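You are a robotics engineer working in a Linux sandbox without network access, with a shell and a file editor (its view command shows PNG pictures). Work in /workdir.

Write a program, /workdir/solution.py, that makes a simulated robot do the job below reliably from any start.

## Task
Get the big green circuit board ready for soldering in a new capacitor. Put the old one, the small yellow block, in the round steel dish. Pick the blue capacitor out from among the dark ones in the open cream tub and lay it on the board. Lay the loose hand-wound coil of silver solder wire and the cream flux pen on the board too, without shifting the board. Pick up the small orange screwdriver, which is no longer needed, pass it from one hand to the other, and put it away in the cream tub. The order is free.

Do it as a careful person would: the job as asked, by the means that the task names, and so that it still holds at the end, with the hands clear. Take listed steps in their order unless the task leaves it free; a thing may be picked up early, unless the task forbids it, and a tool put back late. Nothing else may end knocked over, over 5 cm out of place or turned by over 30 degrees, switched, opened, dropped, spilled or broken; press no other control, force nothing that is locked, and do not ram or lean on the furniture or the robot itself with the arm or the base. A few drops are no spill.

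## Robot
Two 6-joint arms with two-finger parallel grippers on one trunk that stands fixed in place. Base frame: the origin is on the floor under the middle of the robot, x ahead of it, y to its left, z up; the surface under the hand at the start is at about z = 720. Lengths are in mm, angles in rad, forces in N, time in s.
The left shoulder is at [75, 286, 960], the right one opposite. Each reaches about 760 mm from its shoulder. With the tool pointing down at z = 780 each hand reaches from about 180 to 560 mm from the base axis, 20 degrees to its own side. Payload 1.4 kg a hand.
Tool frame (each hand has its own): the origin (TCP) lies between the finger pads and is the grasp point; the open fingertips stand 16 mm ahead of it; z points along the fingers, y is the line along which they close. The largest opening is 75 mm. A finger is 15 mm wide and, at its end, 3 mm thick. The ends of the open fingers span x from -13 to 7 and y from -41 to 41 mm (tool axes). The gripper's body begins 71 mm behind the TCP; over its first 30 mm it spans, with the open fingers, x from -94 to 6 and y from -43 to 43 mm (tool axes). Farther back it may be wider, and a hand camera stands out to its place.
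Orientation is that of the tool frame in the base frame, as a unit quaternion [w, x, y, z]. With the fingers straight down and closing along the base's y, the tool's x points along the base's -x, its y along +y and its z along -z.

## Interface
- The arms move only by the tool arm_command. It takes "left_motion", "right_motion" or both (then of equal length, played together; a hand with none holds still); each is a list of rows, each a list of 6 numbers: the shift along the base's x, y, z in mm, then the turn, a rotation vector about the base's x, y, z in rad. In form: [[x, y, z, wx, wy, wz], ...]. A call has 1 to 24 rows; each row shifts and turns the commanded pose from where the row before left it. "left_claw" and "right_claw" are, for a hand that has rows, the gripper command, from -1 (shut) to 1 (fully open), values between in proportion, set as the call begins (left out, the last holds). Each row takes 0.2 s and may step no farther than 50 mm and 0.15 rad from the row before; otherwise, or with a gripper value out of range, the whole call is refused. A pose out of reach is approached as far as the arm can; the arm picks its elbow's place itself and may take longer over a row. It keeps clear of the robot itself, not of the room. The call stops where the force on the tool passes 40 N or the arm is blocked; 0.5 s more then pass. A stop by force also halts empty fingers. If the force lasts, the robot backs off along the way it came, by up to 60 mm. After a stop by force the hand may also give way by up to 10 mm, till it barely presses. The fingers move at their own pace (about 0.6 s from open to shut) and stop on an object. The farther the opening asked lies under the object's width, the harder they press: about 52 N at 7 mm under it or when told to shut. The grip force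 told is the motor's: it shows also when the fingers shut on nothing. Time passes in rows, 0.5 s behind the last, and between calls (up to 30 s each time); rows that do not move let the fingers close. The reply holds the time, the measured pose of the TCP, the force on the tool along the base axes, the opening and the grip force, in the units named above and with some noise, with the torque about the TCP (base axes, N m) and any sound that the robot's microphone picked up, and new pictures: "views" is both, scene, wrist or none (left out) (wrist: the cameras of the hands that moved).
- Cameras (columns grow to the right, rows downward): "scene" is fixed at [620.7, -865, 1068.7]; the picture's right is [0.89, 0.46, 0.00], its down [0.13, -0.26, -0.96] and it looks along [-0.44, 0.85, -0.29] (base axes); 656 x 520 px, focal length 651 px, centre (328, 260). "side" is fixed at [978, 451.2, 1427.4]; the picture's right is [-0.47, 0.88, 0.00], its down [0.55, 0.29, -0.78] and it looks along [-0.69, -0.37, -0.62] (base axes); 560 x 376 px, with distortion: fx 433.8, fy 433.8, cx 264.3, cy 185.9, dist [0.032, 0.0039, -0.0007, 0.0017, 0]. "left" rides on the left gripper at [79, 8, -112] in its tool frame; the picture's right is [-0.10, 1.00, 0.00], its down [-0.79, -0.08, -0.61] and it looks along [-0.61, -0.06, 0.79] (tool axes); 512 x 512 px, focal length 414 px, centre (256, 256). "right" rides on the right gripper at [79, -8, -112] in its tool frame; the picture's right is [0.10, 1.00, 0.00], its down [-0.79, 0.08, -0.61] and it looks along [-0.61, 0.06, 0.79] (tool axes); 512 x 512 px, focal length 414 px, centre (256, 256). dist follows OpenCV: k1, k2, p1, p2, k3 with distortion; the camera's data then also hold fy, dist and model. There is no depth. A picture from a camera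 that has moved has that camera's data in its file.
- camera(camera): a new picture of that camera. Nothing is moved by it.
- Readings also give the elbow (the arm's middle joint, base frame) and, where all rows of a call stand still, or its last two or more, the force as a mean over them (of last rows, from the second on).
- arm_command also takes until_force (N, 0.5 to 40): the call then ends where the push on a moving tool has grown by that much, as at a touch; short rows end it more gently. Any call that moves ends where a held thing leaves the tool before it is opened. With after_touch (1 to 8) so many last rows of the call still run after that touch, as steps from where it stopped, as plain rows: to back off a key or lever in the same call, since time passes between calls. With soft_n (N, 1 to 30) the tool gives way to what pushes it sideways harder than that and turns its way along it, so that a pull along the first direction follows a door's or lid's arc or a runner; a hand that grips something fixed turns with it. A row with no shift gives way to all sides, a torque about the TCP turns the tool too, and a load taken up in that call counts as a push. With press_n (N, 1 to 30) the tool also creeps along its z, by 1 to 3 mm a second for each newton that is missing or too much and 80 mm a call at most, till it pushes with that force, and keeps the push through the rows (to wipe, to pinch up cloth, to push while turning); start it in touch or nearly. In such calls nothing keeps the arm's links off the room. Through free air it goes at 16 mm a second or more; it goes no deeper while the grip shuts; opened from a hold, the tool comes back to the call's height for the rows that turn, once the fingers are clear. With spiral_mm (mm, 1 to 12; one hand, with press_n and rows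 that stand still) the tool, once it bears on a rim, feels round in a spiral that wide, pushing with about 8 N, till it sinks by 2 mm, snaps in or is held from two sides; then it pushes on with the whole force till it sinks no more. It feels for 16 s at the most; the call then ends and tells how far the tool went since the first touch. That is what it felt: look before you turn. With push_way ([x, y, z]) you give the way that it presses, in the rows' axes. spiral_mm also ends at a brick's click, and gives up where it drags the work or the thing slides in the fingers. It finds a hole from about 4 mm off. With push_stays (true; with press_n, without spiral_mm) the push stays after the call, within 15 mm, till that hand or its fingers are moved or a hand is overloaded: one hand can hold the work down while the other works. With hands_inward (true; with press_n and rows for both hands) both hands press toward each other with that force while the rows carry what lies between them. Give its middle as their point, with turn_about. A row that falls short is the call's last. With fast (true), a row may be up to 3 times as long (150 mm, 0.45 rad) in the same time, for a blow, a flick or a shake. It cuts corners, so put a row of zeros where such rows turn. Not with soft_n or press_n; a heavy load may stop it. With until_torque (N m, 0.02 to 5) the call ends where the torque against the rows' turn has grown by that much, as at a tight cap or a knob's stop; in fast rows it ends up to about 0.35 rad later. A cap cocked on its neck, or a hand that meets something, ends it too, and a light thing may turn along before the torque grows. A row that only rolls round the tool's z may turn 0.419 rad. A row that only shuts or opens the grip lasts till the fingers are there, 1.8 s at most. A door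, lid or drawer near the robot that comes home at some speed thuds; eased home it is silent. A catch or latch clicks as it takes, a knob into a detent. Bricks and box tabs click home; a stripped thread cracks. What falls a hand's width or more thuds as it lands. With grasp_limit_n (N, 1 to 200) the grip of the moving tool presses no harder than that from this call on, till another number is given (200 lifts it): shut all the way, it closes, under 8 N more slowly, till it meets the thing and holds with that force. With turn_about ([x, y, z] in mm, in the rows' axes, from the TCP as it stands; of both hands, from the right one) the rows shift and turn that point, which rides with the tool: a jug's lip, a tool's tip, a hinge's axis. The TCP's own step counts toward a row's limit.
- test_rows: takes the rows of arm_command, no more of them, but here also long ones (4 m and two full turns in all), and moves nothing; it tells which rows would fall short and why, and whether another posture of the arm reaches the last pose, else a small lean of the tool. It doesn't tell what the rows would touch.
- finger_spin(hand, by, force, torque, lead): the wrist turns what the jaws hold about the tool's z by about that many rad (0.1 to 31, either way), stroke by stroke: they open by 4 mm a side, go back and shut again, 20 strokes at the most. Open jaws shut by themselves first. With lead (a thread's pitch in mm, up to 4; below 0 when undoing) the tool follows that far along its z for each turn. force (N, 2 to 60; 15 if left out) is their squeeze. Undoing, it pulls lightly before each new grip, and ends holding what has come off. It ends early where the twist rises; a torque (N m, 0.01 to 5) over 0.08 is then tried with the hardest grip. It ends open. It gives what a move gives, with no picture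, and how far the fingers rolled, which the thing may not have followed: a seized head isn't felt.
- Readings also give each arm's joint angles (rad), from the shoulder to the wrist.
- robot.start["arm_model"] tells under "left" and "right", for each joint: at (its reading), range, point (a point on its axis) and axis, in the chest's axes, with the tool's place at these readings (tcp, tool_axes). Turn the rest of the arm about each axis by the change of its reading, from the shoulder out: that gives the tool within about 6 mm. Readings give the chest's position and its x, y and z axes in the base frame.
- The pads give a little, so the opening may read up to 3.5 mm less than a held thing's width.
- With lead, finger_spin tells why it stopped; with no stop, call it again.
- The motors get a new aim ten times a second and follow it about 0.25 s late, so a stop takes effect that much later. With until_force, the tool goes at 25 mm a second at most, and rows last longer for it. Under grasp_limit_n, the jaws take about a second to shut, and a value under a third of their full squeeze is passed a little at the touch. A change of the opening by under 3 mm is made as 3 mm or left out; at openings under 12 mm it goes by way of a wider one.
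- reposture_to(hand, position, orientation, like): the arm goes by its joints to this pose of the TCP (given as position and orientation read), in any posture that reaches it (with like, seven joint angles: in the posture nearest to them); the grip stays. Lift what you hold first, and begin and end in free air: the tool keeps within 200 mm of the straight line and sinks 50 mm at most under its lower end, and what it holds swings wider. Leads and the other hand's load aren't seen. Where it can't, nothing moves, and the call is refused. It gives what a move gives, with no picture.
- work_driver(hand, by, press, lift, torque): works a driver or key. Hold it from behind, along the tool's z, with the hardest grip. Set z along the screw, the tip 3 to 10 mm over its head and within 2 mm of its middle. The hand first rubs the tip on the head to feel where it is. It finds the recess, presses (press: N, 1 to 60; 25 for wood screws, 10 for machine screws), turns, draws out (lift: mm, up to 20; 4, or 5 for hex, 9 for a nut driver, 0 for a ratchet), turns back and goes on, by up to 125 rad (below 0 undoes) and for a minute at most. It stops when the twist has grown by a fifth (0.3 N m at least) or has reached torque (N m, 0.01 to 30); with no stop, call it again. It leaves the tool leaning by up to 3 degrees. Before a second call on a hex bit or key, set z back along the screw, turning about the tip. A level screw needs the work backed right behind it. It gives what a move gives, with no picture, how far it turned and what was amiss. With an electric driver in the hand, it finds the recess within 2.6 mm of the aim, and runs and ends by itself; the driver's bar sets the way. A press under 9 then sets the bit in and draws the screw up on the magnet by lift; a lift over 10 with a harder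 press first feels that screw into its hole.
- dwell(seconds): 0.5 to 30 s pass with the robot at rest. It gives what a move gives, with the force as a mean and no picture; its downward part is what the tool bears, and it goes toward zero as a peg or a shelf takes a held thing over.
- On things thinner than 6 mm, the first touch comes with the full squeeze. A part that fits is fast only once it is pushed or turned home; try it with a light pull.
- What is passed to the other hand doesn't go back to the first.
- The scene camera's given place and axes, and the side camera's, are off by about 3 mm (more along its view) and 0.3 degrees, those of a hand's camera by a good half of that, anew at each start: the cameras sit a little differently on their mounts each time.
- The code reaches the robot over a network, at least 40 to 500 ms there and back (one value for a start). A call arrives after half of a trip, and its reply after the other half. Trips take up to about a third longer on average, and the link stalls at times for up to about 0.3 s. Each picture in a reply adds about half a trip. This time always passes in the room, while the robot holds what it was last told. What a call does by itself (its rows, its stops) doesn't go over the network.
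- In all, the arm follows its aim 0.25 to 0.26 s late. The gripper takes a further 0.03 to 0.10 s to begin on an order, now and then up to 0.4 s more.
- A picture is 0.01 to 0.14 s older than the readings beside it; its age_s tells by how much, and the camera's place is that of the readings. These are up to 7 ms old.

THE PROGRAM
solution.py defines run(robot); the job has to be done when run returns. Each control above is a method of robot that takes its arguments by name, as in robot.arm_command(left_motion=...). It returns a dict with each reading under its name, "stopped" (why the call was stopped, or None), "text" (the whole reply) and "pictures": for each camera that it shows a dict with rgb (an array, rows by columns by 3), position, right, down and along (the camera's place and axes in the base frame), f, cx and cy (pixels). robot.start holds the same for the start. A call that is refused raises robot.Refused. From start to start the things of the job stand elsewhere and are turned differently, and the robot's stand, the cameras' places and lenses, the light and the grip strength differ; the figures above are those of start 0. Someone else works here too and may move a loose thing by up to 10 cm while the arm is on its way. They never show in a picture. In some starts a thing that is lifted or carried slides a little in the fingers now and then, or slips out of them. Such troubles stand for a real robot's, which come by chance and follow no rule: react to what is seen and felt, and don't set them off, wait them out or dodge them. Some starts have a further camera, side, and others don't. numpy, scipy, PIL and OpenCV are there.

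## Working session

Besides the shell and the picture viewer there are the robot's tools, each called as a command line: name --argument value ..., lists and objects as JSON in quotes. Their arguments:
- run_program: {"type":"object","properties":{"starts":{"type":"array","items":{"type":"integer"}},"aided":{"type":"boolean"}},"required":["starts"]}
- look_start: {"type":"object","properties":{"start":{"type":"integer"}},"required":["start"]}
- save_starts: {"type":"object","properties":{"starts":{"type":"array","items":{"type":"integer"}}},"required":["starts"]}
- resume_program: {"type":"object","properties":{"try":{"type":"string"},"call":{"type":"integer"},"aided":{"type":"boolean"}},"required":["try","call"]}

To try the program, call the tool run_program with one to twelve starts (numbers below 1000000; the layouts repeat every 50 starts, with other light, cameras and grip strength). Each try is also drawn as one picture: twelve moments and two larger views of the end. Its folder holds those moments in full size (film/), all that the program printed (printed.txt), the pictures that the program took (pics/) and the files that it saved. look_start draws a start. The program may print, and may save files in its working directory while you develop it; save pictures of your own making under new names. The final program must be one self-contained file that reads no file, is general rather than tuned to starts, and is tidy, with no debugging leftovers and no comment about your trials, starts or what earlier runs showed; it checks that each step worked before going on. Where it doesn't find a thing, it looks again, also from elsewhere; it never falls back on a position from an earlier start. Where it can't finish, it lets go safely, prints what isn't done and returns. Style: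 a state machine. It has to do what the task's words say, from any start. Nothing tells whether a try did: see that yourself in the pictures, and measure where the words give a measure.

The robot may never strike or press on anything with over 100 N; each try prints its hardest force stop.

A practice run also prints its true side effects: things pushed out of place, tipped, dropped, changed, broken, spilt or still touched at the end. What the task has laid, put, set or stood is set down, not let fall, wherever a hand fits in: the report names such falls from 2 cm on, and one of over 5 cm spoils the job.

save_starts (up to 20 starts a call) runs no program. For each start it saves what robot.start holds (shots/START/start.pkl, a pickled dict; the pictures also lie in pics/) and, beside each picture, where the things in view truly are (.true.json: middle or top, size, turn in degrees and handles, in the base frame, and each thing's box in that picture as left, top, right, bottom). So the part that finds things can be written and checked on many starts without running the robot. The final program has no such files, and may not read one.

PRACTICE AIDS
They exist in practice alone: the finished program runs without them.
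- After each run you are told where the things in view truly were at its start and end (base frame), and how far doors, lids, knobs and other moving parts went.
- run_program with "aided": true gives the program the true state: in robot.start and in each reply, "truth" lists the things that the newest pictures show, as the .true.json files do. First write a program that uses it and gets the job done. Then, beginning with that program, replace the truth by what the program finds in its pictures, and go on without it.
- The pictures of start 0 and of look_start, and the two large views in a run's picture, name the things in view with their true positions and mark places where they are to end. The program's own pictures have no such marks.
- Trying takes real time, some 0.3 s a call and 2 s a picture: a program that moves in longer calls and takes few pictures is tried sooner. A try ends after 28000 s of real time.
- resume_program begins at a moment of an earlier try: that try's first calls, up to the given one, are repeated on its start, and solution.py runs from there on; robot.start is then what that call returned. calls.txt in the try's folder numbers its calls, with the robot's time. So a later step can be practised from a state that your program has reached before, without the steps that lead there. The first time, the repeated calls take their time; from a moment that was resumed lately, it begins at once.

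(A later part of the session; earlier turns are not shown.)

```bash
cd /workdir && wc -l src/*.py && cat src/10_core.py src/30_body.py
```

```text
  362 src/10_core.py
  141 src/20_calib.py
  228 src/25_see.py
  114 src/30_body.py
  225 src/35_bench.py
  281 src/40_plan.py
  349 src/50_job.py
 1700 total
"""Get the circuit board ready for soldering.

The robot first looks over the bench with both hand cameras and works out from
these pictures how far its arms truly lie from their readings.  A state machine
then takes each thing through find, aim, grasp, pass over, carry, set down and
check, and goes back to finding it whenever a step has not worked.

Lengths are in mm and angles in rad, in the base frame unless said otherwise.
"""
import copy
import enum
import itertools
from dataclasses import dataclass
from typing import NamedTuple

import cv2
import numpy as np
from scipy import ndimage, sparse
from scipy.optimize import least_squares
from scipy.sparse.csgraph import connected_components
from scipy.spatial.transform import Rotation

DEG = np.pi / 180
HANDS = ("left", "right")
UP = np.array([0.0, 0.0, 1.0])
TABLE_Z = 720.0
CLEAR_Z = 828.0         # well above everything on the bench
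TRAVEL_Z = 836.0        # at which the hands begin and end their longer ways
TRUNK_FRONT = 172.0     # the x that the hands stay ahead of


# --------------------------------------------------------------------------
# Geometry
# --------------------------------------------------------------------------

def turn(vector):
    """Rotation matrices of rotation vectors."""
    vector = np.asarray(vector, float)
    return Rotation.from_rotvec(vector.reshape(-1, 3)).as_matrix().reshape(vector.shape + (3,))


def turn_vector(matrix):
    return Rotation.from_matrix(matrix).as_rotvec()


def unit(vector):
    return vector / np.linalg.norm(vector, axis=-1, keepdims=True)


def apply(matrix, vector):
    return np.einsum("...ij,...j->...i", matrix, vector)


class Pose(NamedTuple):
    """A frame: its origin, and its axes as columns."""
    p: np.ndarray
    R: np.ndarray

    def __matmul__(self, other):
        return Pose(self.p + self.R @ other.p, self.R @ other.R)

    def inverse(self):
        return Pose(-self.R.T @ self.p, self.R.T)

    def place(self, points):
        return np.asarray(points, float) @ self.R.T + self.p

    def local(self, points):
        return (np.asarray(points, float) - self.p) @ self.R

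    def shifted(self, shift):
        return Pose(self.p + shift, self.R)

    def rolled(self, angle):
        """This frame turned about its own x axis."""
        return Pose(self.p, self.R @ turn([angle, 0, 0]))

    def at_height(self, z):
        return self.shifted((z - self.p[2]) * UP)

    @property
    def yaw(self):
        return np.arctan2(self.R[1, 0], self.R[0, 0])


def flat_pose(x, y, z, yaw=0.0):
    return Pose(np.array([x, y, z], float), turn(yaw * UP))


def hand_axes(heading, pitch=0.0, lean=0.0):
    """Tool axes with the fingers down and the camera facing `heading`; `pitch`
    swings the fingertips forward, and `lean` swings them to the left."""
    return (turn(heading * UP) @ turn([lean, 0, 0]) @ turn([0, -pitch, 0])
            @ np.diag([-1.0, 1.0, -1.0]))


# --------------------------------------------------------------------------
# The arm and its hand
# --------------------------------------------------------------------------

FULL_OPENING = 75.0
FINGERTIP = 16.0
FINGER_FRONT = 7.0
# Sections through a finger in the tool frame: z, x of its back, thickness.
FINGER_SECTIONS = np.array([(-72, -94, 23), (-56, -94, 23), (-47, -67, 20), (-35, -49, 16),
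                            (-20, -35, 12), (0, -19, 7), (FINGERTIP, -7, 3)])


def box_corners(xs, ys, zs):
    return np.array(list(itertools.product(xs, ys, zs)), float)


def hand_pieces(opening):
    """The hand as convex pieces, each given by its corners in the tool frame."""
    pieces = [box_corners((-94, 7), (-46, 46), (-95, -62))]
    for side in (-1, 1):
        sections = [box_corners((back, FINGER_FRONT),
                                (side * opening / 2, side * (opening / 2 + thick)), (z,))
                    for z, back, thick in FINGER_SECTIONS]
        pieces += [np.vstack(pair) for pair in zip(sections, sections[1:])]
    return pieces


def hand_points(opening):
    """Points on the outside of the fingers and the camera, in the tool frame."""
    points = [box_corners((75, 105), (-20, 20), (-137, -107))]
    for z in np.arange(FINGERTIP, -73, -8):
        back, thick = (np.interp(z, FINGER_SECTIONS[:, 0], FINGER_SECTIONS[:, k]) for k in (1, 2))
        half = opening / 2 + thick
        across = np.linspace(back, FINGER_FRONT, 2 + int(-back / 12))
        points.append(box_corners(across, (-half, half), (z,)))
    return np.vstack(points)


class Arm:
    """An arm's kinematics, with the errors by which it truly lies off its readings."""

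    MOVING = [0, 1, 3, 4, 5, 6]
    JOINTS, SAG, BASE, MOUNT, AIM = (slice(0, 6), slice(6, 9), slice(9, 12),
                                     slice(12, 15), slice(15, 18))
    ERROR_SPREAD = np.array([0.7 * DEG] * 3 + [3 * DEG] * 3 + [0.4 * DEG] * 3
                            + [10.0] * 3 + [1.5] * 3 + [0.2 * DEG] * 3)
    STRAIGHTEST_ELBOW = 32 * DEG
    FRICTION = np.array([0.2, 0.14, 0.32, 0.28, 0.3, 0.32]) * DEG
    LOADED_FRICTION = np.array([0, 0.42, 0, 0, 0, 0]) * DEG

    def __init__(self, name, start):
        model = start["arm_model"][name]
        chest = Pose(np.array(start["chest position"]), np.array(start["chest axes"]).T)
        self.name = name
        self.home = np.array(model["at"])[self.MOVING]
        self.limits = np.array(model["range"])[self.MOVING].T + [[0.06], [-0.06]]
        self.limits[0, 2] = self.STRAIGHTEST_ELBOW
        self.pivots = chest.place(np.array(model["point"])[self.MOVING])
        self.axes = unit(np.array(model["axis"])[self.MOVING] @ chest.R.T)
        self.tool = chest @ Pose(np.array(model["tcp"]),
                                 turn(turn_vector(np.array(model["tool_axes"]).T)))
        self.errors = np.zeros(len(self.ERROR_SPREAD))

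    def chain(self, q):
        """TCP, tool axes, joint pivots and joint axes at (many) joint angles."""
        R = np.broadcast_to(np.eye(3), q.shape[:-1] + (3, 3))
        shift = np.zeros(q.shape[:-1] + (3,))
        pivots, axes = [], []
        for k in range(6):
            pivots.append(R @ self.pivots[k] + shift)
            axes.append(R @ self.axes[k])
            R = R @ turn(self.axes[k] * (q[..., k, None] - self.home[k]))
            shift = pivots[k] - R @ self.pivots[k]
        return R @ self.tool.p + shift, R @ self.tool.R, np.stack(pivots, -2), np.stack(axes, -2)

    def loads(self, q):
        """How hard the hand's weight pulls on shoulder, elbow and wrist."""
        tcp, R, pivots, axes = self.chain(q)
        levers = tcp + R @ [-44, 0, -120] - pivots[1:4]
        return np.sum(np.cross(levers, -UP) * axes[1:4], axis=1) / [300, 300, 100]

    def true_joints(self, q):
        return q + self.errors[self.JOINTS] + np.r_[0, self.errors[self.SAG] * self.loads(q), 0, 0]

    def correction(self, q, play=0.0):
        """The motion that takes the hand from where it is read to where it is."""
        true = Pose(*self.chain(self.true_joints(q) + play)[:2]).shifted(self.errors[self.BASE])
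        return true @ Pose(*self.chain(q)[:2]).inverse()

    def trail(self, q, step):
        """The shift and turn by which the joints' friction holds the tool back on a step."""
        tcp, _, pivots, axes = self.chain(q)
        slopes = np.hstack([np.cross(axes, tcp - pivots), axes]).T
        senses = np.tanh(np.linalg.pinv(slopes) @ step / (0.3 * DEG))
        return slopes @ (senses * (self.FRICTION + self.LOADED_FRICTION * self.loads(q)[0]))

    def solve(self, poses):
        """Joint readings for true tool poses, and which of the poses are in reach."""
        goal = np.array([pose.p for pose in poses]) - self.errors[self.BASE]
        goal_R = np.array([pose.R for pose in poses])
        q = np.tile([0, 0.4, 1.6, 0.8, np.pi / 2, 0], (len(poses), 1))
        offsets = self.true_joints(q[0]) - q[0]
        out = goal - self.pivots[0]
        q[:, 0] = np.arctan2(out[:, 1], out[:, 0]) * self.axes[0, 2]
        for _ in range(16):
            tcp, R, pivots, axes = self.chain(q + offsets)
            miss = np.hstack([(goal - tcp) / 200, turn_vector(goal_R @ R.swapaxes(1, 2))])
            slopes = np.concatenate([np.cross(axes, tcp[:, None] - pivots) / 200, axes], axis=2)
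            step = np.linalg.solve(slopes @ slopes.swapaxes(1, 2) + 1e-3 * np.eye(6),
                                   slopes @ miss[..., None])[..., 0]
            step /= np.maximum(1, np.abs(step).max(axis=1, keepdims=True) / 0.5)
            q = np.clip(q + step, *self.limits)
        return q, np.abs(miss).max(axis=1) < 2e-3

    def bearing(self, point):
        """The direction from the shoulder to a point."""
        return np.arctan2(point[1] - self.pivots[0, 1], point[0] - self.pivots[0, 0])

    def reading(self, reply):
        """Joint angles and tool pose as a reply gives them."""
        w, x, y, z = reply[f"{self.name}_orientation"]
        pose = Pose(np.array(reply[f"{self.name}_position"], float),
                    Rotation.from_quat([x, y, z, w]).as_matrix())
        return np.array(reply[f"{self.name}_joint angles"])[self.MOVING], pose


# --------------------------------------------------------------------------
# Pictures
# --------------------------------------------------------------------------

def ramp(value, none, full):
    return np.clip((value - none) / (full - none), 0, 1)


def band(value, low, high, soft):
    return ramp(value, low - soft, low + soft) * ramp(value, high + soft, high - soft)


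# Colours by hue (degrees), saturation and brightness.
COLOURS = {
    "yellow": lambda h, s, v: band(h, 42, 66, 2) * ramp(s, 0.33, 0.43) * ramp(v, 0.22, 0.34),
    "blue": lambda h, s, v: band(h, 195, 222, 4) * ramp(s, 0.28, 0.42) * ramp(v, 0.16, 0.28),
    "orange": lambda h, s, v: band(h, 12, 27, 2) * ramp(s, 0.42, 0.54) * ramp(s * v, 0.15, 0.27),
    "green": lambda h, s, v: band(h, 60, 108, 5) * ramp(s, 0.15, 0.3) * ramp(v, 0.18, 0.3),
    "cream": lambda h, s, v: band(h, 33, 66, 3) * band(s, 0.07, 0.48, 0.03) * ramp(v, 0.4, 0.55),
    "tan": lambda h, s, v: band(h, 35, 56, 3) * band(s, 0.23, 0.5, 0.03) * ramp(v, 0.25, 0.4),
    "grey": lambda h, s, v: band(h, 45, 260, 8) * ramp(s, 0.38, 0.28) * band(v, 0.22, 0.68, 0.05),
    "pale": lambda h, s, v: np.maximum(ramp(s, 0.49, 0.37) * ramp(v, 0.3, 0.42)
                                       * (1 - band(h, 66, 160, 6) * ramp(s, 0.2, 0.3)),
                                       ramp(s, 0.23, 0.15) * ramp(v, 0.14, 0.22)),
}


class Patch(NamedTuple):
    """A level grid of points; its rows run along x and its columns along y."""
    x0: float
    x1: float
    y0: float
    y1: float
    z: float
    step: float

    def points(self):
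        x, y = np.meshgrid(np.arange(self.x0, self.x1, self.step),
                           np.arange(self.y0, self.y1, self.step), indexing="ij")
        return np.stack([x, y, np.full(x.shape, float(self.z))], axis=-1)

    def point(self, row, column):
        return np.stack(np.broadcast_arrays(self.x0 + row * self.step,
                                            self.y0 + column * self.step, float(self.z)), axis=-1)


class View:
    """A picture with its camera.  `free` marks what the camera's own hand leaves in sight."""

    def __init__(self, picture, arm=None, reply=None):
        self.rgb = np.ascontiguousarray(picture["rgb"], np.uint8)
        axes = np.array([picture["right"], picture["down"], picture["along"]], float).T
        self.given = Pose(np.array(picture["position"], float), turn(turn_vector(axes)))
        self.focal = np.array([picture["f"], picture.get("fy") or picture["f"]], float)
        self.centre = np.array([picture["cx"], picture["cy"]]) - 0.5
        self.distortion = None if picture.get("dist") is None else np.array(picture["dist"], float)
        self.arm = arm
        self.play = np.zeros(6)
        self.free = np.ones(self.rgb.shape[:2], np.uint8)
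        self.colours = {}
        if arm:
            self.joints, self.read_tool = arm.reading(reply)
        self.update()
        if arm:
            self.hide(self.tool, reply[f"{arm.name}_gripper_width"])

    def update(self):
        """Work out the camera's true pose from the errors known so far."""
        if self.arm is None:
            self.pose = Pose(self.given.p + self.play[:3], turn(self.play[3:]) @ self.given.R)
            return
        errors = self.arm.errors
        mount = self.read_tool.inverse() @ self.given
        self.tool = self.arm.correction(self.joints, self.play) @ self.read_tool
        self.pose = self.tool @ Pose(mount.p + errors[Arm.MOUNT], turn(errors[Arm.AIM]) @ mount.R)

    def cover(self, corners, margin):
        """The pixels that a convex body covers, and so many more around them."""
        covered = np.zeros_like(self.free)
        local = self.pose.local(corners)
        if local[:, 2].max() > 20:
            pixels = self.project(self.pose.place(np.maximum(local, [-np.inf, -np.inf, 20])))
            cv2.fillConvexPoly(covered, cv2.convexHull(np.round(pixels).astype(np.int32)), 1)
        return cv2.dilate(covered, np.ones((2 * margin + 1,) * 2, np.uint8))

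    def hide(self, tool, opening):
        """Mark the pixels that a hand at this pose covers."""
        for piece in hand_pieces(opening):
            self.free &= ~self.cover(tool.place(piece), 5)

    def project(self, points):
        local = self.pose.local(points)
        flat = np.clip(local[..., :2] / np.maximum(local[..., 2:], 1e-3), -3, 3)
        if self.distortion is not None:
            k1, k2, p1, p2, k3 = self.distortion
            x, y = np.moveaxis(np.clip(flat, -1.2, 1.2), -1, 0)
            r2 = x * x + y * y
            gain = 1 + r2 * (k1 + r2 * (k2 + r2 * k3))
            flat = np.stack([x * gain + 2 * p1 * x * y + p2 * (r2 + 2 * x * x),
                             y * gain + p1 * (r2 + 2 * y * y) + 2 * p2 * x * y], axis=-1)
        return flat * self.focal + self.centre

    def slants(self, pixels):
        """Pixels as tangents of their angles from the camera's axis."""
        flat = (np.asarray(pixels, float) - self.centre) / self.focal
        if self.distortion is None:
            return flat
        return cv2.undistortPoints(flat.reshape(-1, 1, 2), np.eye(3),
                                   self.distortion).reshape(flat.shape)

    def rays(self, pixels):
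        flat = self.slants(pixels)
        return np.concatenate([flat, np.ones_like(flat[..., :1])], axis=-1) @ self.pose.R.T

    def on_level(self, pixels, z):
        """Where the rays through these pixels come down to the height z."""
        rays = self.rays(pixels)
        return self.pose.p + rays * (z - self.pose.p[2]) / np.minimum(rays[..., 2:], -1e-3)

    def sample(self, image, points):
        """The values of an image of this view at a two-dimensional array of points."""
        pixels = self.project(points).astype(np.float32)
        return cv2.remap(image, pixels, None, cv2.INTER_LINEAR)

    def colour(self, name):
        """How much each pixel has that colour, from 0 to 1."""
        if name not in self.colours:
            smooth = cv2.GaussianBlur(self.rgb.astype(np.float32) / 255, (0, 0), 0.7)
            hsv = cv2.split(cv2.cvtColor(smooth, cv2.COLOR_RGB2HSV))
            self.colours[name] = COLOURS[name](*hsv).astype(np.float32)
        return self.colours[name]

    def shows(self, points):
        """Which points lie inside the picture and not behind a hand."""
        column, row = np.moveaxis(np.round(self.project(points)).astype(int), -1, 0)
        rows, columns = self.free.shape
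        inside = (row >= 0) & (row < rows) & (column >= 0) & (column < columns)
        return inside & (self.free[row.clip(0, rows - 1), column.clip(0, columns - 1)] > 0)


# --------------------------------------------------------------------------
# Moving the robot, in true poses
# --------------------------------------------------------------------------

class Setback(Exception):
    """A step has not worked; the message says what was seen or felt."""


def way(start, end):
    """The shift and the turn from one pose to another."""
    return np.r_[end.p - start.p, turn_vector(end.R @ start.R.T)]


def moved(pose, step):
    return Pose(pose.p + step[:3], turn(step[3:]) @ pose.R)


class Body:
    """Commands the arms and keeps their latest readings."""

    MAX_ROWS = 24
    ROW_TURN = 0.13

    def __init__(self, robot):
        self.robot = robot
        self.reply = robot.start
        self.arms = {hand: Arm(hand, robot.start) for hand in HANDS}
        self.command = {hand: self.arms[hand].reading(self.reply)[1] for hand in HANDS}
        self.fixed_cameras = [camera for camera in robot.start["pictures"] if camera not in HANDS]
        self.camera_errors = {}

    def pose(self, hand):
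        joints, read = self.arms[hand].reading(self.reply)
        return self.arms[hand].correction(joints) @ read

    def opening(self, hand):
        return self.reply[f"{hand}_gripper_width"]

    def view_of(self, camera, picture):
        view = View(picture, self.arms.get(camera), self.reply)
        if camera in self.fixed_cameras:
            view.play = self.camera_errors.setdefault(camera, view.play)
            view.update()
        for hand in HANDS:
            if hand != camera:
                view.hide(self.pose(hand), self.opening(hand))
        return view

    def look(self, *cameras):
        return [self.view_of(camera, self.robot.camera(camera=camera)["pictures"][camera])
                for camera in cameras]

    def rows_for(self, steps, stride):
        steps = np.reshape(steps, (-1, 2, 3))
        return int(np.max(np.linalg.norm(steps, axis=2) / [stride, self.ROW_TURN])) + 1

    def follow(self, paths, stride, **options):
        """Lead the commanded poses through waypoints, till something stops them."""
        rows = []
        for poses in zip(*paths.values()):
            steps = np.array([way(self.command[hand], pose) for hand, pose in zip(paths, poses)])
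            count = self.rows_for(steps, stride)
            rows += [steps / count] * count
            self.command.update(zip(paths, poses))
        for part in np.array_split(rows, -(-len(rows) // self.MAX_ROWS)):
            motions = {f"{hand}_motion": part[:, k].tolist() for k, hand in enumerate(paths)}
            self.reply = self.robot.arm_command(**motions, **options)
            if self.reply["stopped"]:
                break
        for hand in paths:
            read = self.arms[hand].reading(self.reply)[1]
            if self.hindered() or self.rows_for(way(read, self.command[hand]), 30) > 1:
                self.command[hand] = read

    def hindered(self):
        return self.reply["stopped"] or "out of reach" in self.reply["text"]

    def swing(self, goals, loads):
        """Take hands to poses by turning their joints evenly.  `loads` gives the points, in the
        tool frame, of what a hand holds; on the way they keep high up and ahead of the trunk."""
        ends = {hand: np.array([self.arms[hand].reading(self.reply)[0],
                                self.arms[hand].solve([goal])[0][0]])
                for hand, goal in goals.items()}
        count = 3 + int(max(np.abs(end - start).max() for start, end in ends.values()) / 0.16)
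        shares = np.linspace(0, 1, count + 1)
        shares -= 0.07 * np.sin(2 * np.pi * shares)
        blend = np.column_stack([1 - shares, shares])
        paths = {}
        for hand, joints in ends.items():
            places, axes = self.arms[hand].chain(blend @ joints)[:2]
            points = np.vstack([hand_points(self.opening(hand)), loads.get(hand, np.zeros(3))])
            rear, _, low = np.min(axes @ points.T, axis=2).T
            lowest = blend @ (places[:, 2] + low)[[0, -1]]
            hump = np.maximum(CLEAR_Z - lowest, 0) * ramp(blend.min(axis=1), 0, 0.1)
            places[:, 2] = lowest + hump - low
            places[:, 0] = np.maximum(places[:, 0], TRUNK_FRONT + 10 - rear)
            paths[hand] = list(map(Pose, places, axes))[1:]
        self.follow(paths, 32.0)

    def steer(self, hand, goal, stride=12.0, **options):
        """Move a hand to a pose in a straight line.  The command first takes up the joints'
        friction, and a part of what the hand ends up missing is made good in the next moves."""
        joints, read = self.arms[hand].reading(self.reply)
        step = way(self.pose(hand), goal)
        trail = self.arms[hand].trail(joints, step)
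        self.follow({hand: [moved(read, trail), moved(read, trail + step)]}, stride, **options)
        if not self.hindered():
            self.command[hand] = moved(self.command[hand], 0.3 * way(goal, self.pose(hand)))

    def set_opening(self, hand, opening):
        claw = float(np.clip(2 * opening / FULL_OPENING - 1, -1, 1))
        self.follow({hand: [self.command[hand]] * 2}, 1.0, **{f"{hand}_claw": claw})
```

```bash
cd /workdir && cat src/50_job.py
```

```text
# --------------------------------------------------------------------------
# The job, as a state machine
# --------------------------------------------------------------------------

def hand_pose(hand, x, outward, z, heading, pitch):
    """A pose whose y and heading (degrees) count toward the hand's own side."""
    side = 1 if hand == "left" else -1
    return Pose(np.array([x, side * outward, z], float),
                hand_axes(side * heading * DEG, pitch * DEG))


# Pairs of stops from which the hand cameras see the whole bench, the wrists turned many ways.
SURVEY = (((330, 130, 950, -80, 0), (280, 420, 960, 20, 0)),
          ((430, 60, 930, -30, 12), (300, 480, 960, -65, 0)),
          ((280, 250, 960, 0, 0), (430, 400, 930, -10, 5)),
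          ((290, 220, 960, 75, 0), (270, 260, 960, 85, 0)),
          ((450, 330, 930, 10, 5), (470, 170, 930, -10, 10)),
          ((480, 400, 880, -30, 20), (400, 20, 930, -55, 18)),
          ((380, 450, 930, -70, 0), (330, 170, 950, -80, 0)))
PARKED = {hand: hand_pose(hand, 280, 500, 940, 0, 0) for hand in HANDS}

HOVER = 45.0            # from how far the hand makes its last approach
GUARD_FORCE = 20.0
MIN_SIGHTINGS = 60      # of shared spots, for an arm's errors to count as known
MAX_SURVEYS = 3
MAX_SETBACKS = 7


class State(enum.Enum):
    SURVEY = enum.auto()
    CHOOSE = enum.auto()
    FIND = enum.auto()
    AIM = enum.auto()
    SOUND = enum.auto()
    GRASP = enum.auto()
    LIFT = enum.auto()
    PASS_OVER = enum.auto()
    CARRY = enum.auto()
    SET_DOWN = enum.auto()
    CHECK = enum.auto()
    RECOVER = enum.auto()
    PUT_BACK = enum.auto()
    REVIEW = enum.auto()
    FINISH = enum.auto()
    DONE = enum.auto()


class Job:
    """Each state is the method of its name and returns the next state."""

    def __init__(self, robot):
        self.body = Body(robot)
        self.bench = Bench()
        self.planner = Planner(self.body.arms, self.bench)
        self.errands = [Errand(OLD_CAPACITOR, DISH), Errand(COIL, BOARD, station=85),
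                        Errand(NEW_CAPACITOR, BOARD, station=10), Errand(PEN, BOARD, station=-80),
                        Errand(SCREWDRIVER, TUB, pass_over=True)]
        self.errand = None
        self.plan = None        # the contact that is to be made next
        self.held = None        # the contact by which a hand holds the thing
        self.way_back = None    # the hand that is on its last approach, and where that began
        self.sight_line = None  # from the camera to the thing that is aimed at
        self.surveys = 0
        self.setbacks = 0       # outside any errand

    def run(self):
        state = State.SURVEY
        while state is not State.DONE:
            try:
                state = getattr(self, state.name.lower())()
            except (Setback, self.body.robot.Refused) as setback:
                print(f"{self.errand.thing.name if self.errand else 'bench'}: {setback}")
                (self.errand or self).setbacks += 1
                state = State.DONE if state is State.FINISH else State.RECOVER

    # Motions

    def check_move(self):
        if self.held and self.body.opening(self.held.hand) < self.held.hold.width / 3:
            self.bench.poses[self.errand.thing] = (self.body.pose(self.held.hand)
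                                                   @ self.held.grip.inverse())
            self.held = None
            raise Setback("it has slipped from the fingers")
        if self.body.reply["stopped"]:
            raise Setback(self.body.reply["stopped"])

    def steer(self, hand, goal, gently=True):
        """One move toward a pose.  Returns the shift that is still lacking."""
        self.body.steer(hand, goal, **(dict(stride=5.0, until_force=GUARD_FORCE) if gently else {}))
        self.check_move()
        return goal.p - self.body.pose(hand).p

    def settle(self, hand, goal):
        """Go to a pose in free air, from which an approach is to begin."""
        for tolerance in (5, 7, 10):
            if np.linalg.norm(self.steer(hand, goal)) < tolerance:
                self.way_back = hand, goal
                return
        raise Setback("the hand is held back on its way")

    def feel(self, hand, goal, ahead=-UP, to_touch=False):
        """Approach a pose in steps, unless something is in the way, and `to_touch` go on a
        little beyond it till something is.  Returns the way that is left."""
        for left in (26, 11) + ((-6, -11, -16) if to_touch else (0,)):
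            short = self.steer(hand, goal.shifted(-left * ahead)) @ ahead
            if short > (8 if left > 0 else 3.5):
                break
        return left + short

    def rise(self, hand):
        """Go straight up to where the hand is free, in short steps while among things."""
        start = self.body.pose(hand)
        for step in (14, 22, 36, 60, 60):
            height = self.body.pose(hand).p[2]
            if height < TRAVEL_Z - 8:
                self.steer(hand, start.at_height(min(height + step, TRAVEL_Z)), gently=False)

    def travel(self, goals):
        self.way_back = None
        for hand in goals:
            self.rise(hand)
        goals = {hand: goal for hand, goal in goals.items()
                 if self.body.rows_for(way(self.body.pose(hand), goal), 20) > 1}
        if goals:
            held = self.held
            self.body.swing(goals, {held.hand: held.grip.local(self.errand.thing.points)} if held else {})
            self.check_move()

    def reach(self, hand, goal):
        """Take one hand to a pose, with the other out of its way."""
        self.travel({other(hand): PARKED[other(hand)]})
        self.travel({hand: goal})

    def close_on(self, contact):
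        """Shut the fingers.  Tells whether they stopped on something of about the right width."""
        self.body.set_opening(contact.hand, 0)
        return contact.hold.width / 2 < self.body.opening(contact.hand) < contact.hold.width + 12

    def let_go(self):
        held, self.held, self.way_back = self.held, None, None
        self.bench.poses[self.errand.thing] = self.body.pose(held.hand) @ held.grip.inverse()
        self.body.set_opening(held.hand, self.body.opening(held.hand) + RELEASE_PLAY)

    # Looking

    def views_of_bench(self):
        """Pictures of the whole bench; the hands swap their stops from one time to the next."""
        hands, views = HANDS[::-1] if self.surveys % 2 else HANDS, []
        self.surveys += 1
        for stops in SURVEY:
            self.travel({hand: hand_pose(hand, *stop) for hand, stop in zip(hands, stops)})
            views += self.body.look(*HANDS)
        return views

    def views_of_place(self, point):
        """Pictures from three sides of a place, taken as they are asked for."""
        hand = self.held.hand if self.held else "left" if point[1] > 0 else "right"
        if not self.held:
            self.rise(hand)
            self.body.set_opening(hand, FULL_OPENING)
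        for lookout in self.planner.lookouts(hand, point):
            self.reach(hand, lookout)
            yield from self.body.look(hand)

    def locate(self, shape):
        """Look for a thing around where it last was, and then over the whole bench."""
        bench = self.bench
        near = list(self.views_of_place(bench.poses[shape].p)) if shape in bench.poses else []
        if not (near and bench.search(shape, near)):
            self.travel(PARKED)
            if not bench.search(shape, near + self.views_of_bench()):
                raise Setback(f"the {shape.name} is not in sight")

    def seen_in_place(self, errand, views=()):
        """Tells whether these or further pictures show the thing where it belongs."""
        views = itertools.chain(views, self.views_of_place(self.bench.poses[errand.thing].p))
        return (any(self.bench.confirm(errand.thing, [view], rise=6) for view in views)
                and self.bench.bears(errand.goal, errand.thing))

    # States

    def survey(self):
        body, bench = self.body, self.bench
        views = bench.first_views or [body.view_of(*item) for item in body.reply["pictures"].items()]
        bench.first_views = views
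        views += self.views_of_bench()
        sightings = calibrate(list(body.arms.values()), views)
        all_found = bench.take_stock()
        settled = all_found and min(sightings) >= MIN_SIGHTINGS
        return State.CHOOSE if settled or self.surveys >= MAX_SURVEYS else State.SURVEY

    def choose(self):
        self.errand = next((errand for errand in self.errands
                            if not errand.done and errand.setbacks < MAX_SETBACKS), None)
        if self.errand is None:
            return State.REVIEW
        known = {self.errand.thing, self.errand.goal} <= self.bench.poses.keys()
        return State.AIM if known and not self.errand.setbacks else State.FIND

    def find(self):
        errand = self.errand
        if errand.goal not in self.bench.poses or errand.laid:
            self.locate(errand.goal)
        self.locate(errand.thing)
        errand.done = errand.laid and self.bench.bears(errand.goal, errand.thing)
        return State.CHOOSE if errand.done else State.AIM

    def aim(self):
        thing = self.errand.thing
        self.plan = plan = self.planner.grasp(self.errand)
        self.reach(plan.hand, plan.tool.at_height(TRAVEL_Z))
        self.body.set_opening(plan.hand, plan.opening)
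        self.settle(plan.hand, plan.tool.shifted(HOVER * UP))
        expected, self.plan = self.bench.poses[thing], None
        views = self.body.look(plan.hand)
        if not self.bench.confirm(thing, views):
            raise Setback("it is no longer where it was")
        change = self.bench.poses[thing] @ expected.inverse()
        if self.body.rows_for(way(plan.tool, change @ plan.tool), 12) > 1:
            raise Setback("it has shifted")
        self.plan = plan._replace(thing=change @ plan.thing, tool=change @ plan.tool)
        self.sight_line = self.plan.thing.p - views[0].pose.p
        return State.SOUND if thing is COIL else State.GRASP

    def sound(self):
        """Feel how high the coil lies, which tells how far off along the line of sight it is."""
        plan = self.plan
        left = self.feel(plan.hand, plan.tool, to_touch=True)
        if left > 8:
            raise Setback("the fingers met something above it")
        shift = self.sight_line * [1, 1, 0] * (left - 2) / self.sight_line[2] + left * UP
        self.plan = plan._replace(thing=plan.thing.shifted(shift), tool=plan.tool.shifted(shift))
        return State.GRASP

    def grasp(self):
        plan = self.plan
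        to_touch = self.errand.thing not in BLOCKS and self.bench.support(plan.thing.p) is None
        left = self.feel(plan.hand, plan.tool, to_touch=to_touch)
        if left > 8:
            raise Setback("the fingers met something above it")
        if not self.close_on(plan):
            raise Setback("the fingers did not close on it")
        reached = self.body.pose(plan.hand)
        grip = Pose(plan.thing.local(reached.p - to_touch * left * UP), plan.grip.R)
        grip = grip.shifted(-grip.R[:, 1] * (grip.R[:, 1] @ grip.p))
        self.held = plan._replace(thing=reached @ grip.inverse(), tool=reached)
        self.plan = self.way_back = None
        self.errand.laid = False
        return State.LIFT

    def lift(self):
        self.rise(self.held.hand)
        return State.PASS_OVER if self.held.passing else State.CARRY

    def pass_over(self):
        body, giver = self.body, self.held.hand
        offer, taking = self.planner.meeting(self.errand, self.held)
        self.reach(giver, offer)
        self.settle(giver, offer)
        body.look(giver)
        change = body.pose(giver) @ offer.inverse()
        self.plan = taking = taking._replace(thing=change @ taking.thing, tool=change @ taking.tool)
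        ahead = taking.tool.R[:, 2]
        body.set_opening(taking.hand, taking.opening)
        self.travel({taking.hand: taking.tool.shifted(-2 * HOVER * ahead)})
        self.settle(taking.hand, taking.tool.shifted(-1.5 * HOVER * ahead))
        if self.feel(taking.hand, taking.tool, ahead) > 6 or not self.close_on(taking):
            raise Setback("the other hand did not get hold of it")
        self.check_move()
        self.held, self.plan, self.way_back = taking, None, None
        body.set_opening(giver, TAKING_OPENING)
        self.steer(giver, offer.shifted(-2 * HOVER * offer.R[:, 2]), gently=False)
        self.errand.taker = taking.hand
        return State.CARRY

    def carry(self):
        goal = self.errand.goal
        self.plan = self.planner.set_down(self.errand, self.held)
        self.reach(self.plan.hand, self.plan.tool.at_height(TRAVEL_Z))
        if not self.bench.stands(goal, self.body.look(self.plan.hand, *self.body.fixed_cameras)):
            self.locate(goal)
            self.plan = self.planner.set_down(self.errand, self.held)
            self.reach(self.plan.hand, self.plan.tool.at_height(TRAVEL_Z))
        return State.SET_DOWN

    def set_down(self):
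        plan = self.plan
        self.settle(plan.hand, plan.tool.at_height(TRAVEL_Z - 24))
        if self.feel(plan.hand, plan.tool) > (24 if self.errand.goal is TUB else 15):
            raise Setback("the hand met something above its place")
        self.let_go()
        self.errand.laid = True
        return State.CHECK

    def check(self):
        hand, self.plan = self.plan.hand, None
        self.rise(hand)
        self.body.set_opening(hand, FULL_OPENING)
        if not self.seen_in_place(self.errand, self.body.look(hand)):
            raise Setback("it is not seen where it was laid")
        self.errand.done = True
        return State.CHOOSE

    def recover(self):
        """Get clear of the step that failed and decide where to go on."""
        plan, way_back, self.plan, self.way_back = self.plan, self.way_back, None, None
        if plan:
            self.planner.shunned.append(plan.tool)
        if way_back:
            hand, pose = way_back
            if plan and not (self.held and self.held.hand == hand):
                self.body.set_opening(hand, plan.opening)
            self.body.steer(hand, pose)
        if self.held:
            return State.LIFT if self.errand.setbacks < MAX_SETBACKS else State.PUT_BACK
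        if self.setbacks >= MAX_SETBACKS:
            return State.FINISH
        return State.CHOOSE if self.bench.poses else State.SURVEY

    def put_back(self):
        """Lay down a thing that cannot be brought to its place: on bare table, else right below."""
        hand = self.held.hand
        rest = self.body.pose(hand).at_height(self.bench.level + FINGERTIP)
        if self.errand.setbacks < MAX_SETBACKS + 2:
            self.plan = self.planner.set_down(Errand(self.errand.thing, None), self.held)
            rest = self.plan.tool
            self.reach(hand, rest.at_height(TRAVEL_Z))
        self.body.steer(hand, rest, stride=5.0, until_force=GUARD_FORCE / 2)
        self.let_go()
        return State.CHOOSE

    def review(self):
        """Look once more at everything that counts as done."""
        for errand in self.errands:
            if errand.done and not self.seen_in_place(errand):
                self.errand, errand.done = errand, False
                raise Setback("it is no longer seen in its place")
        return State.FINISH

    def finish(self):
        for errand in self.errands:
            if not errand.done:
                print(f"Not done: the {errand.thing.name} is not at the {errand.goal.name}.")
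        self.travel(PARKED)
        return State.DONE


def run(robot):
    Job(robot).run()
```

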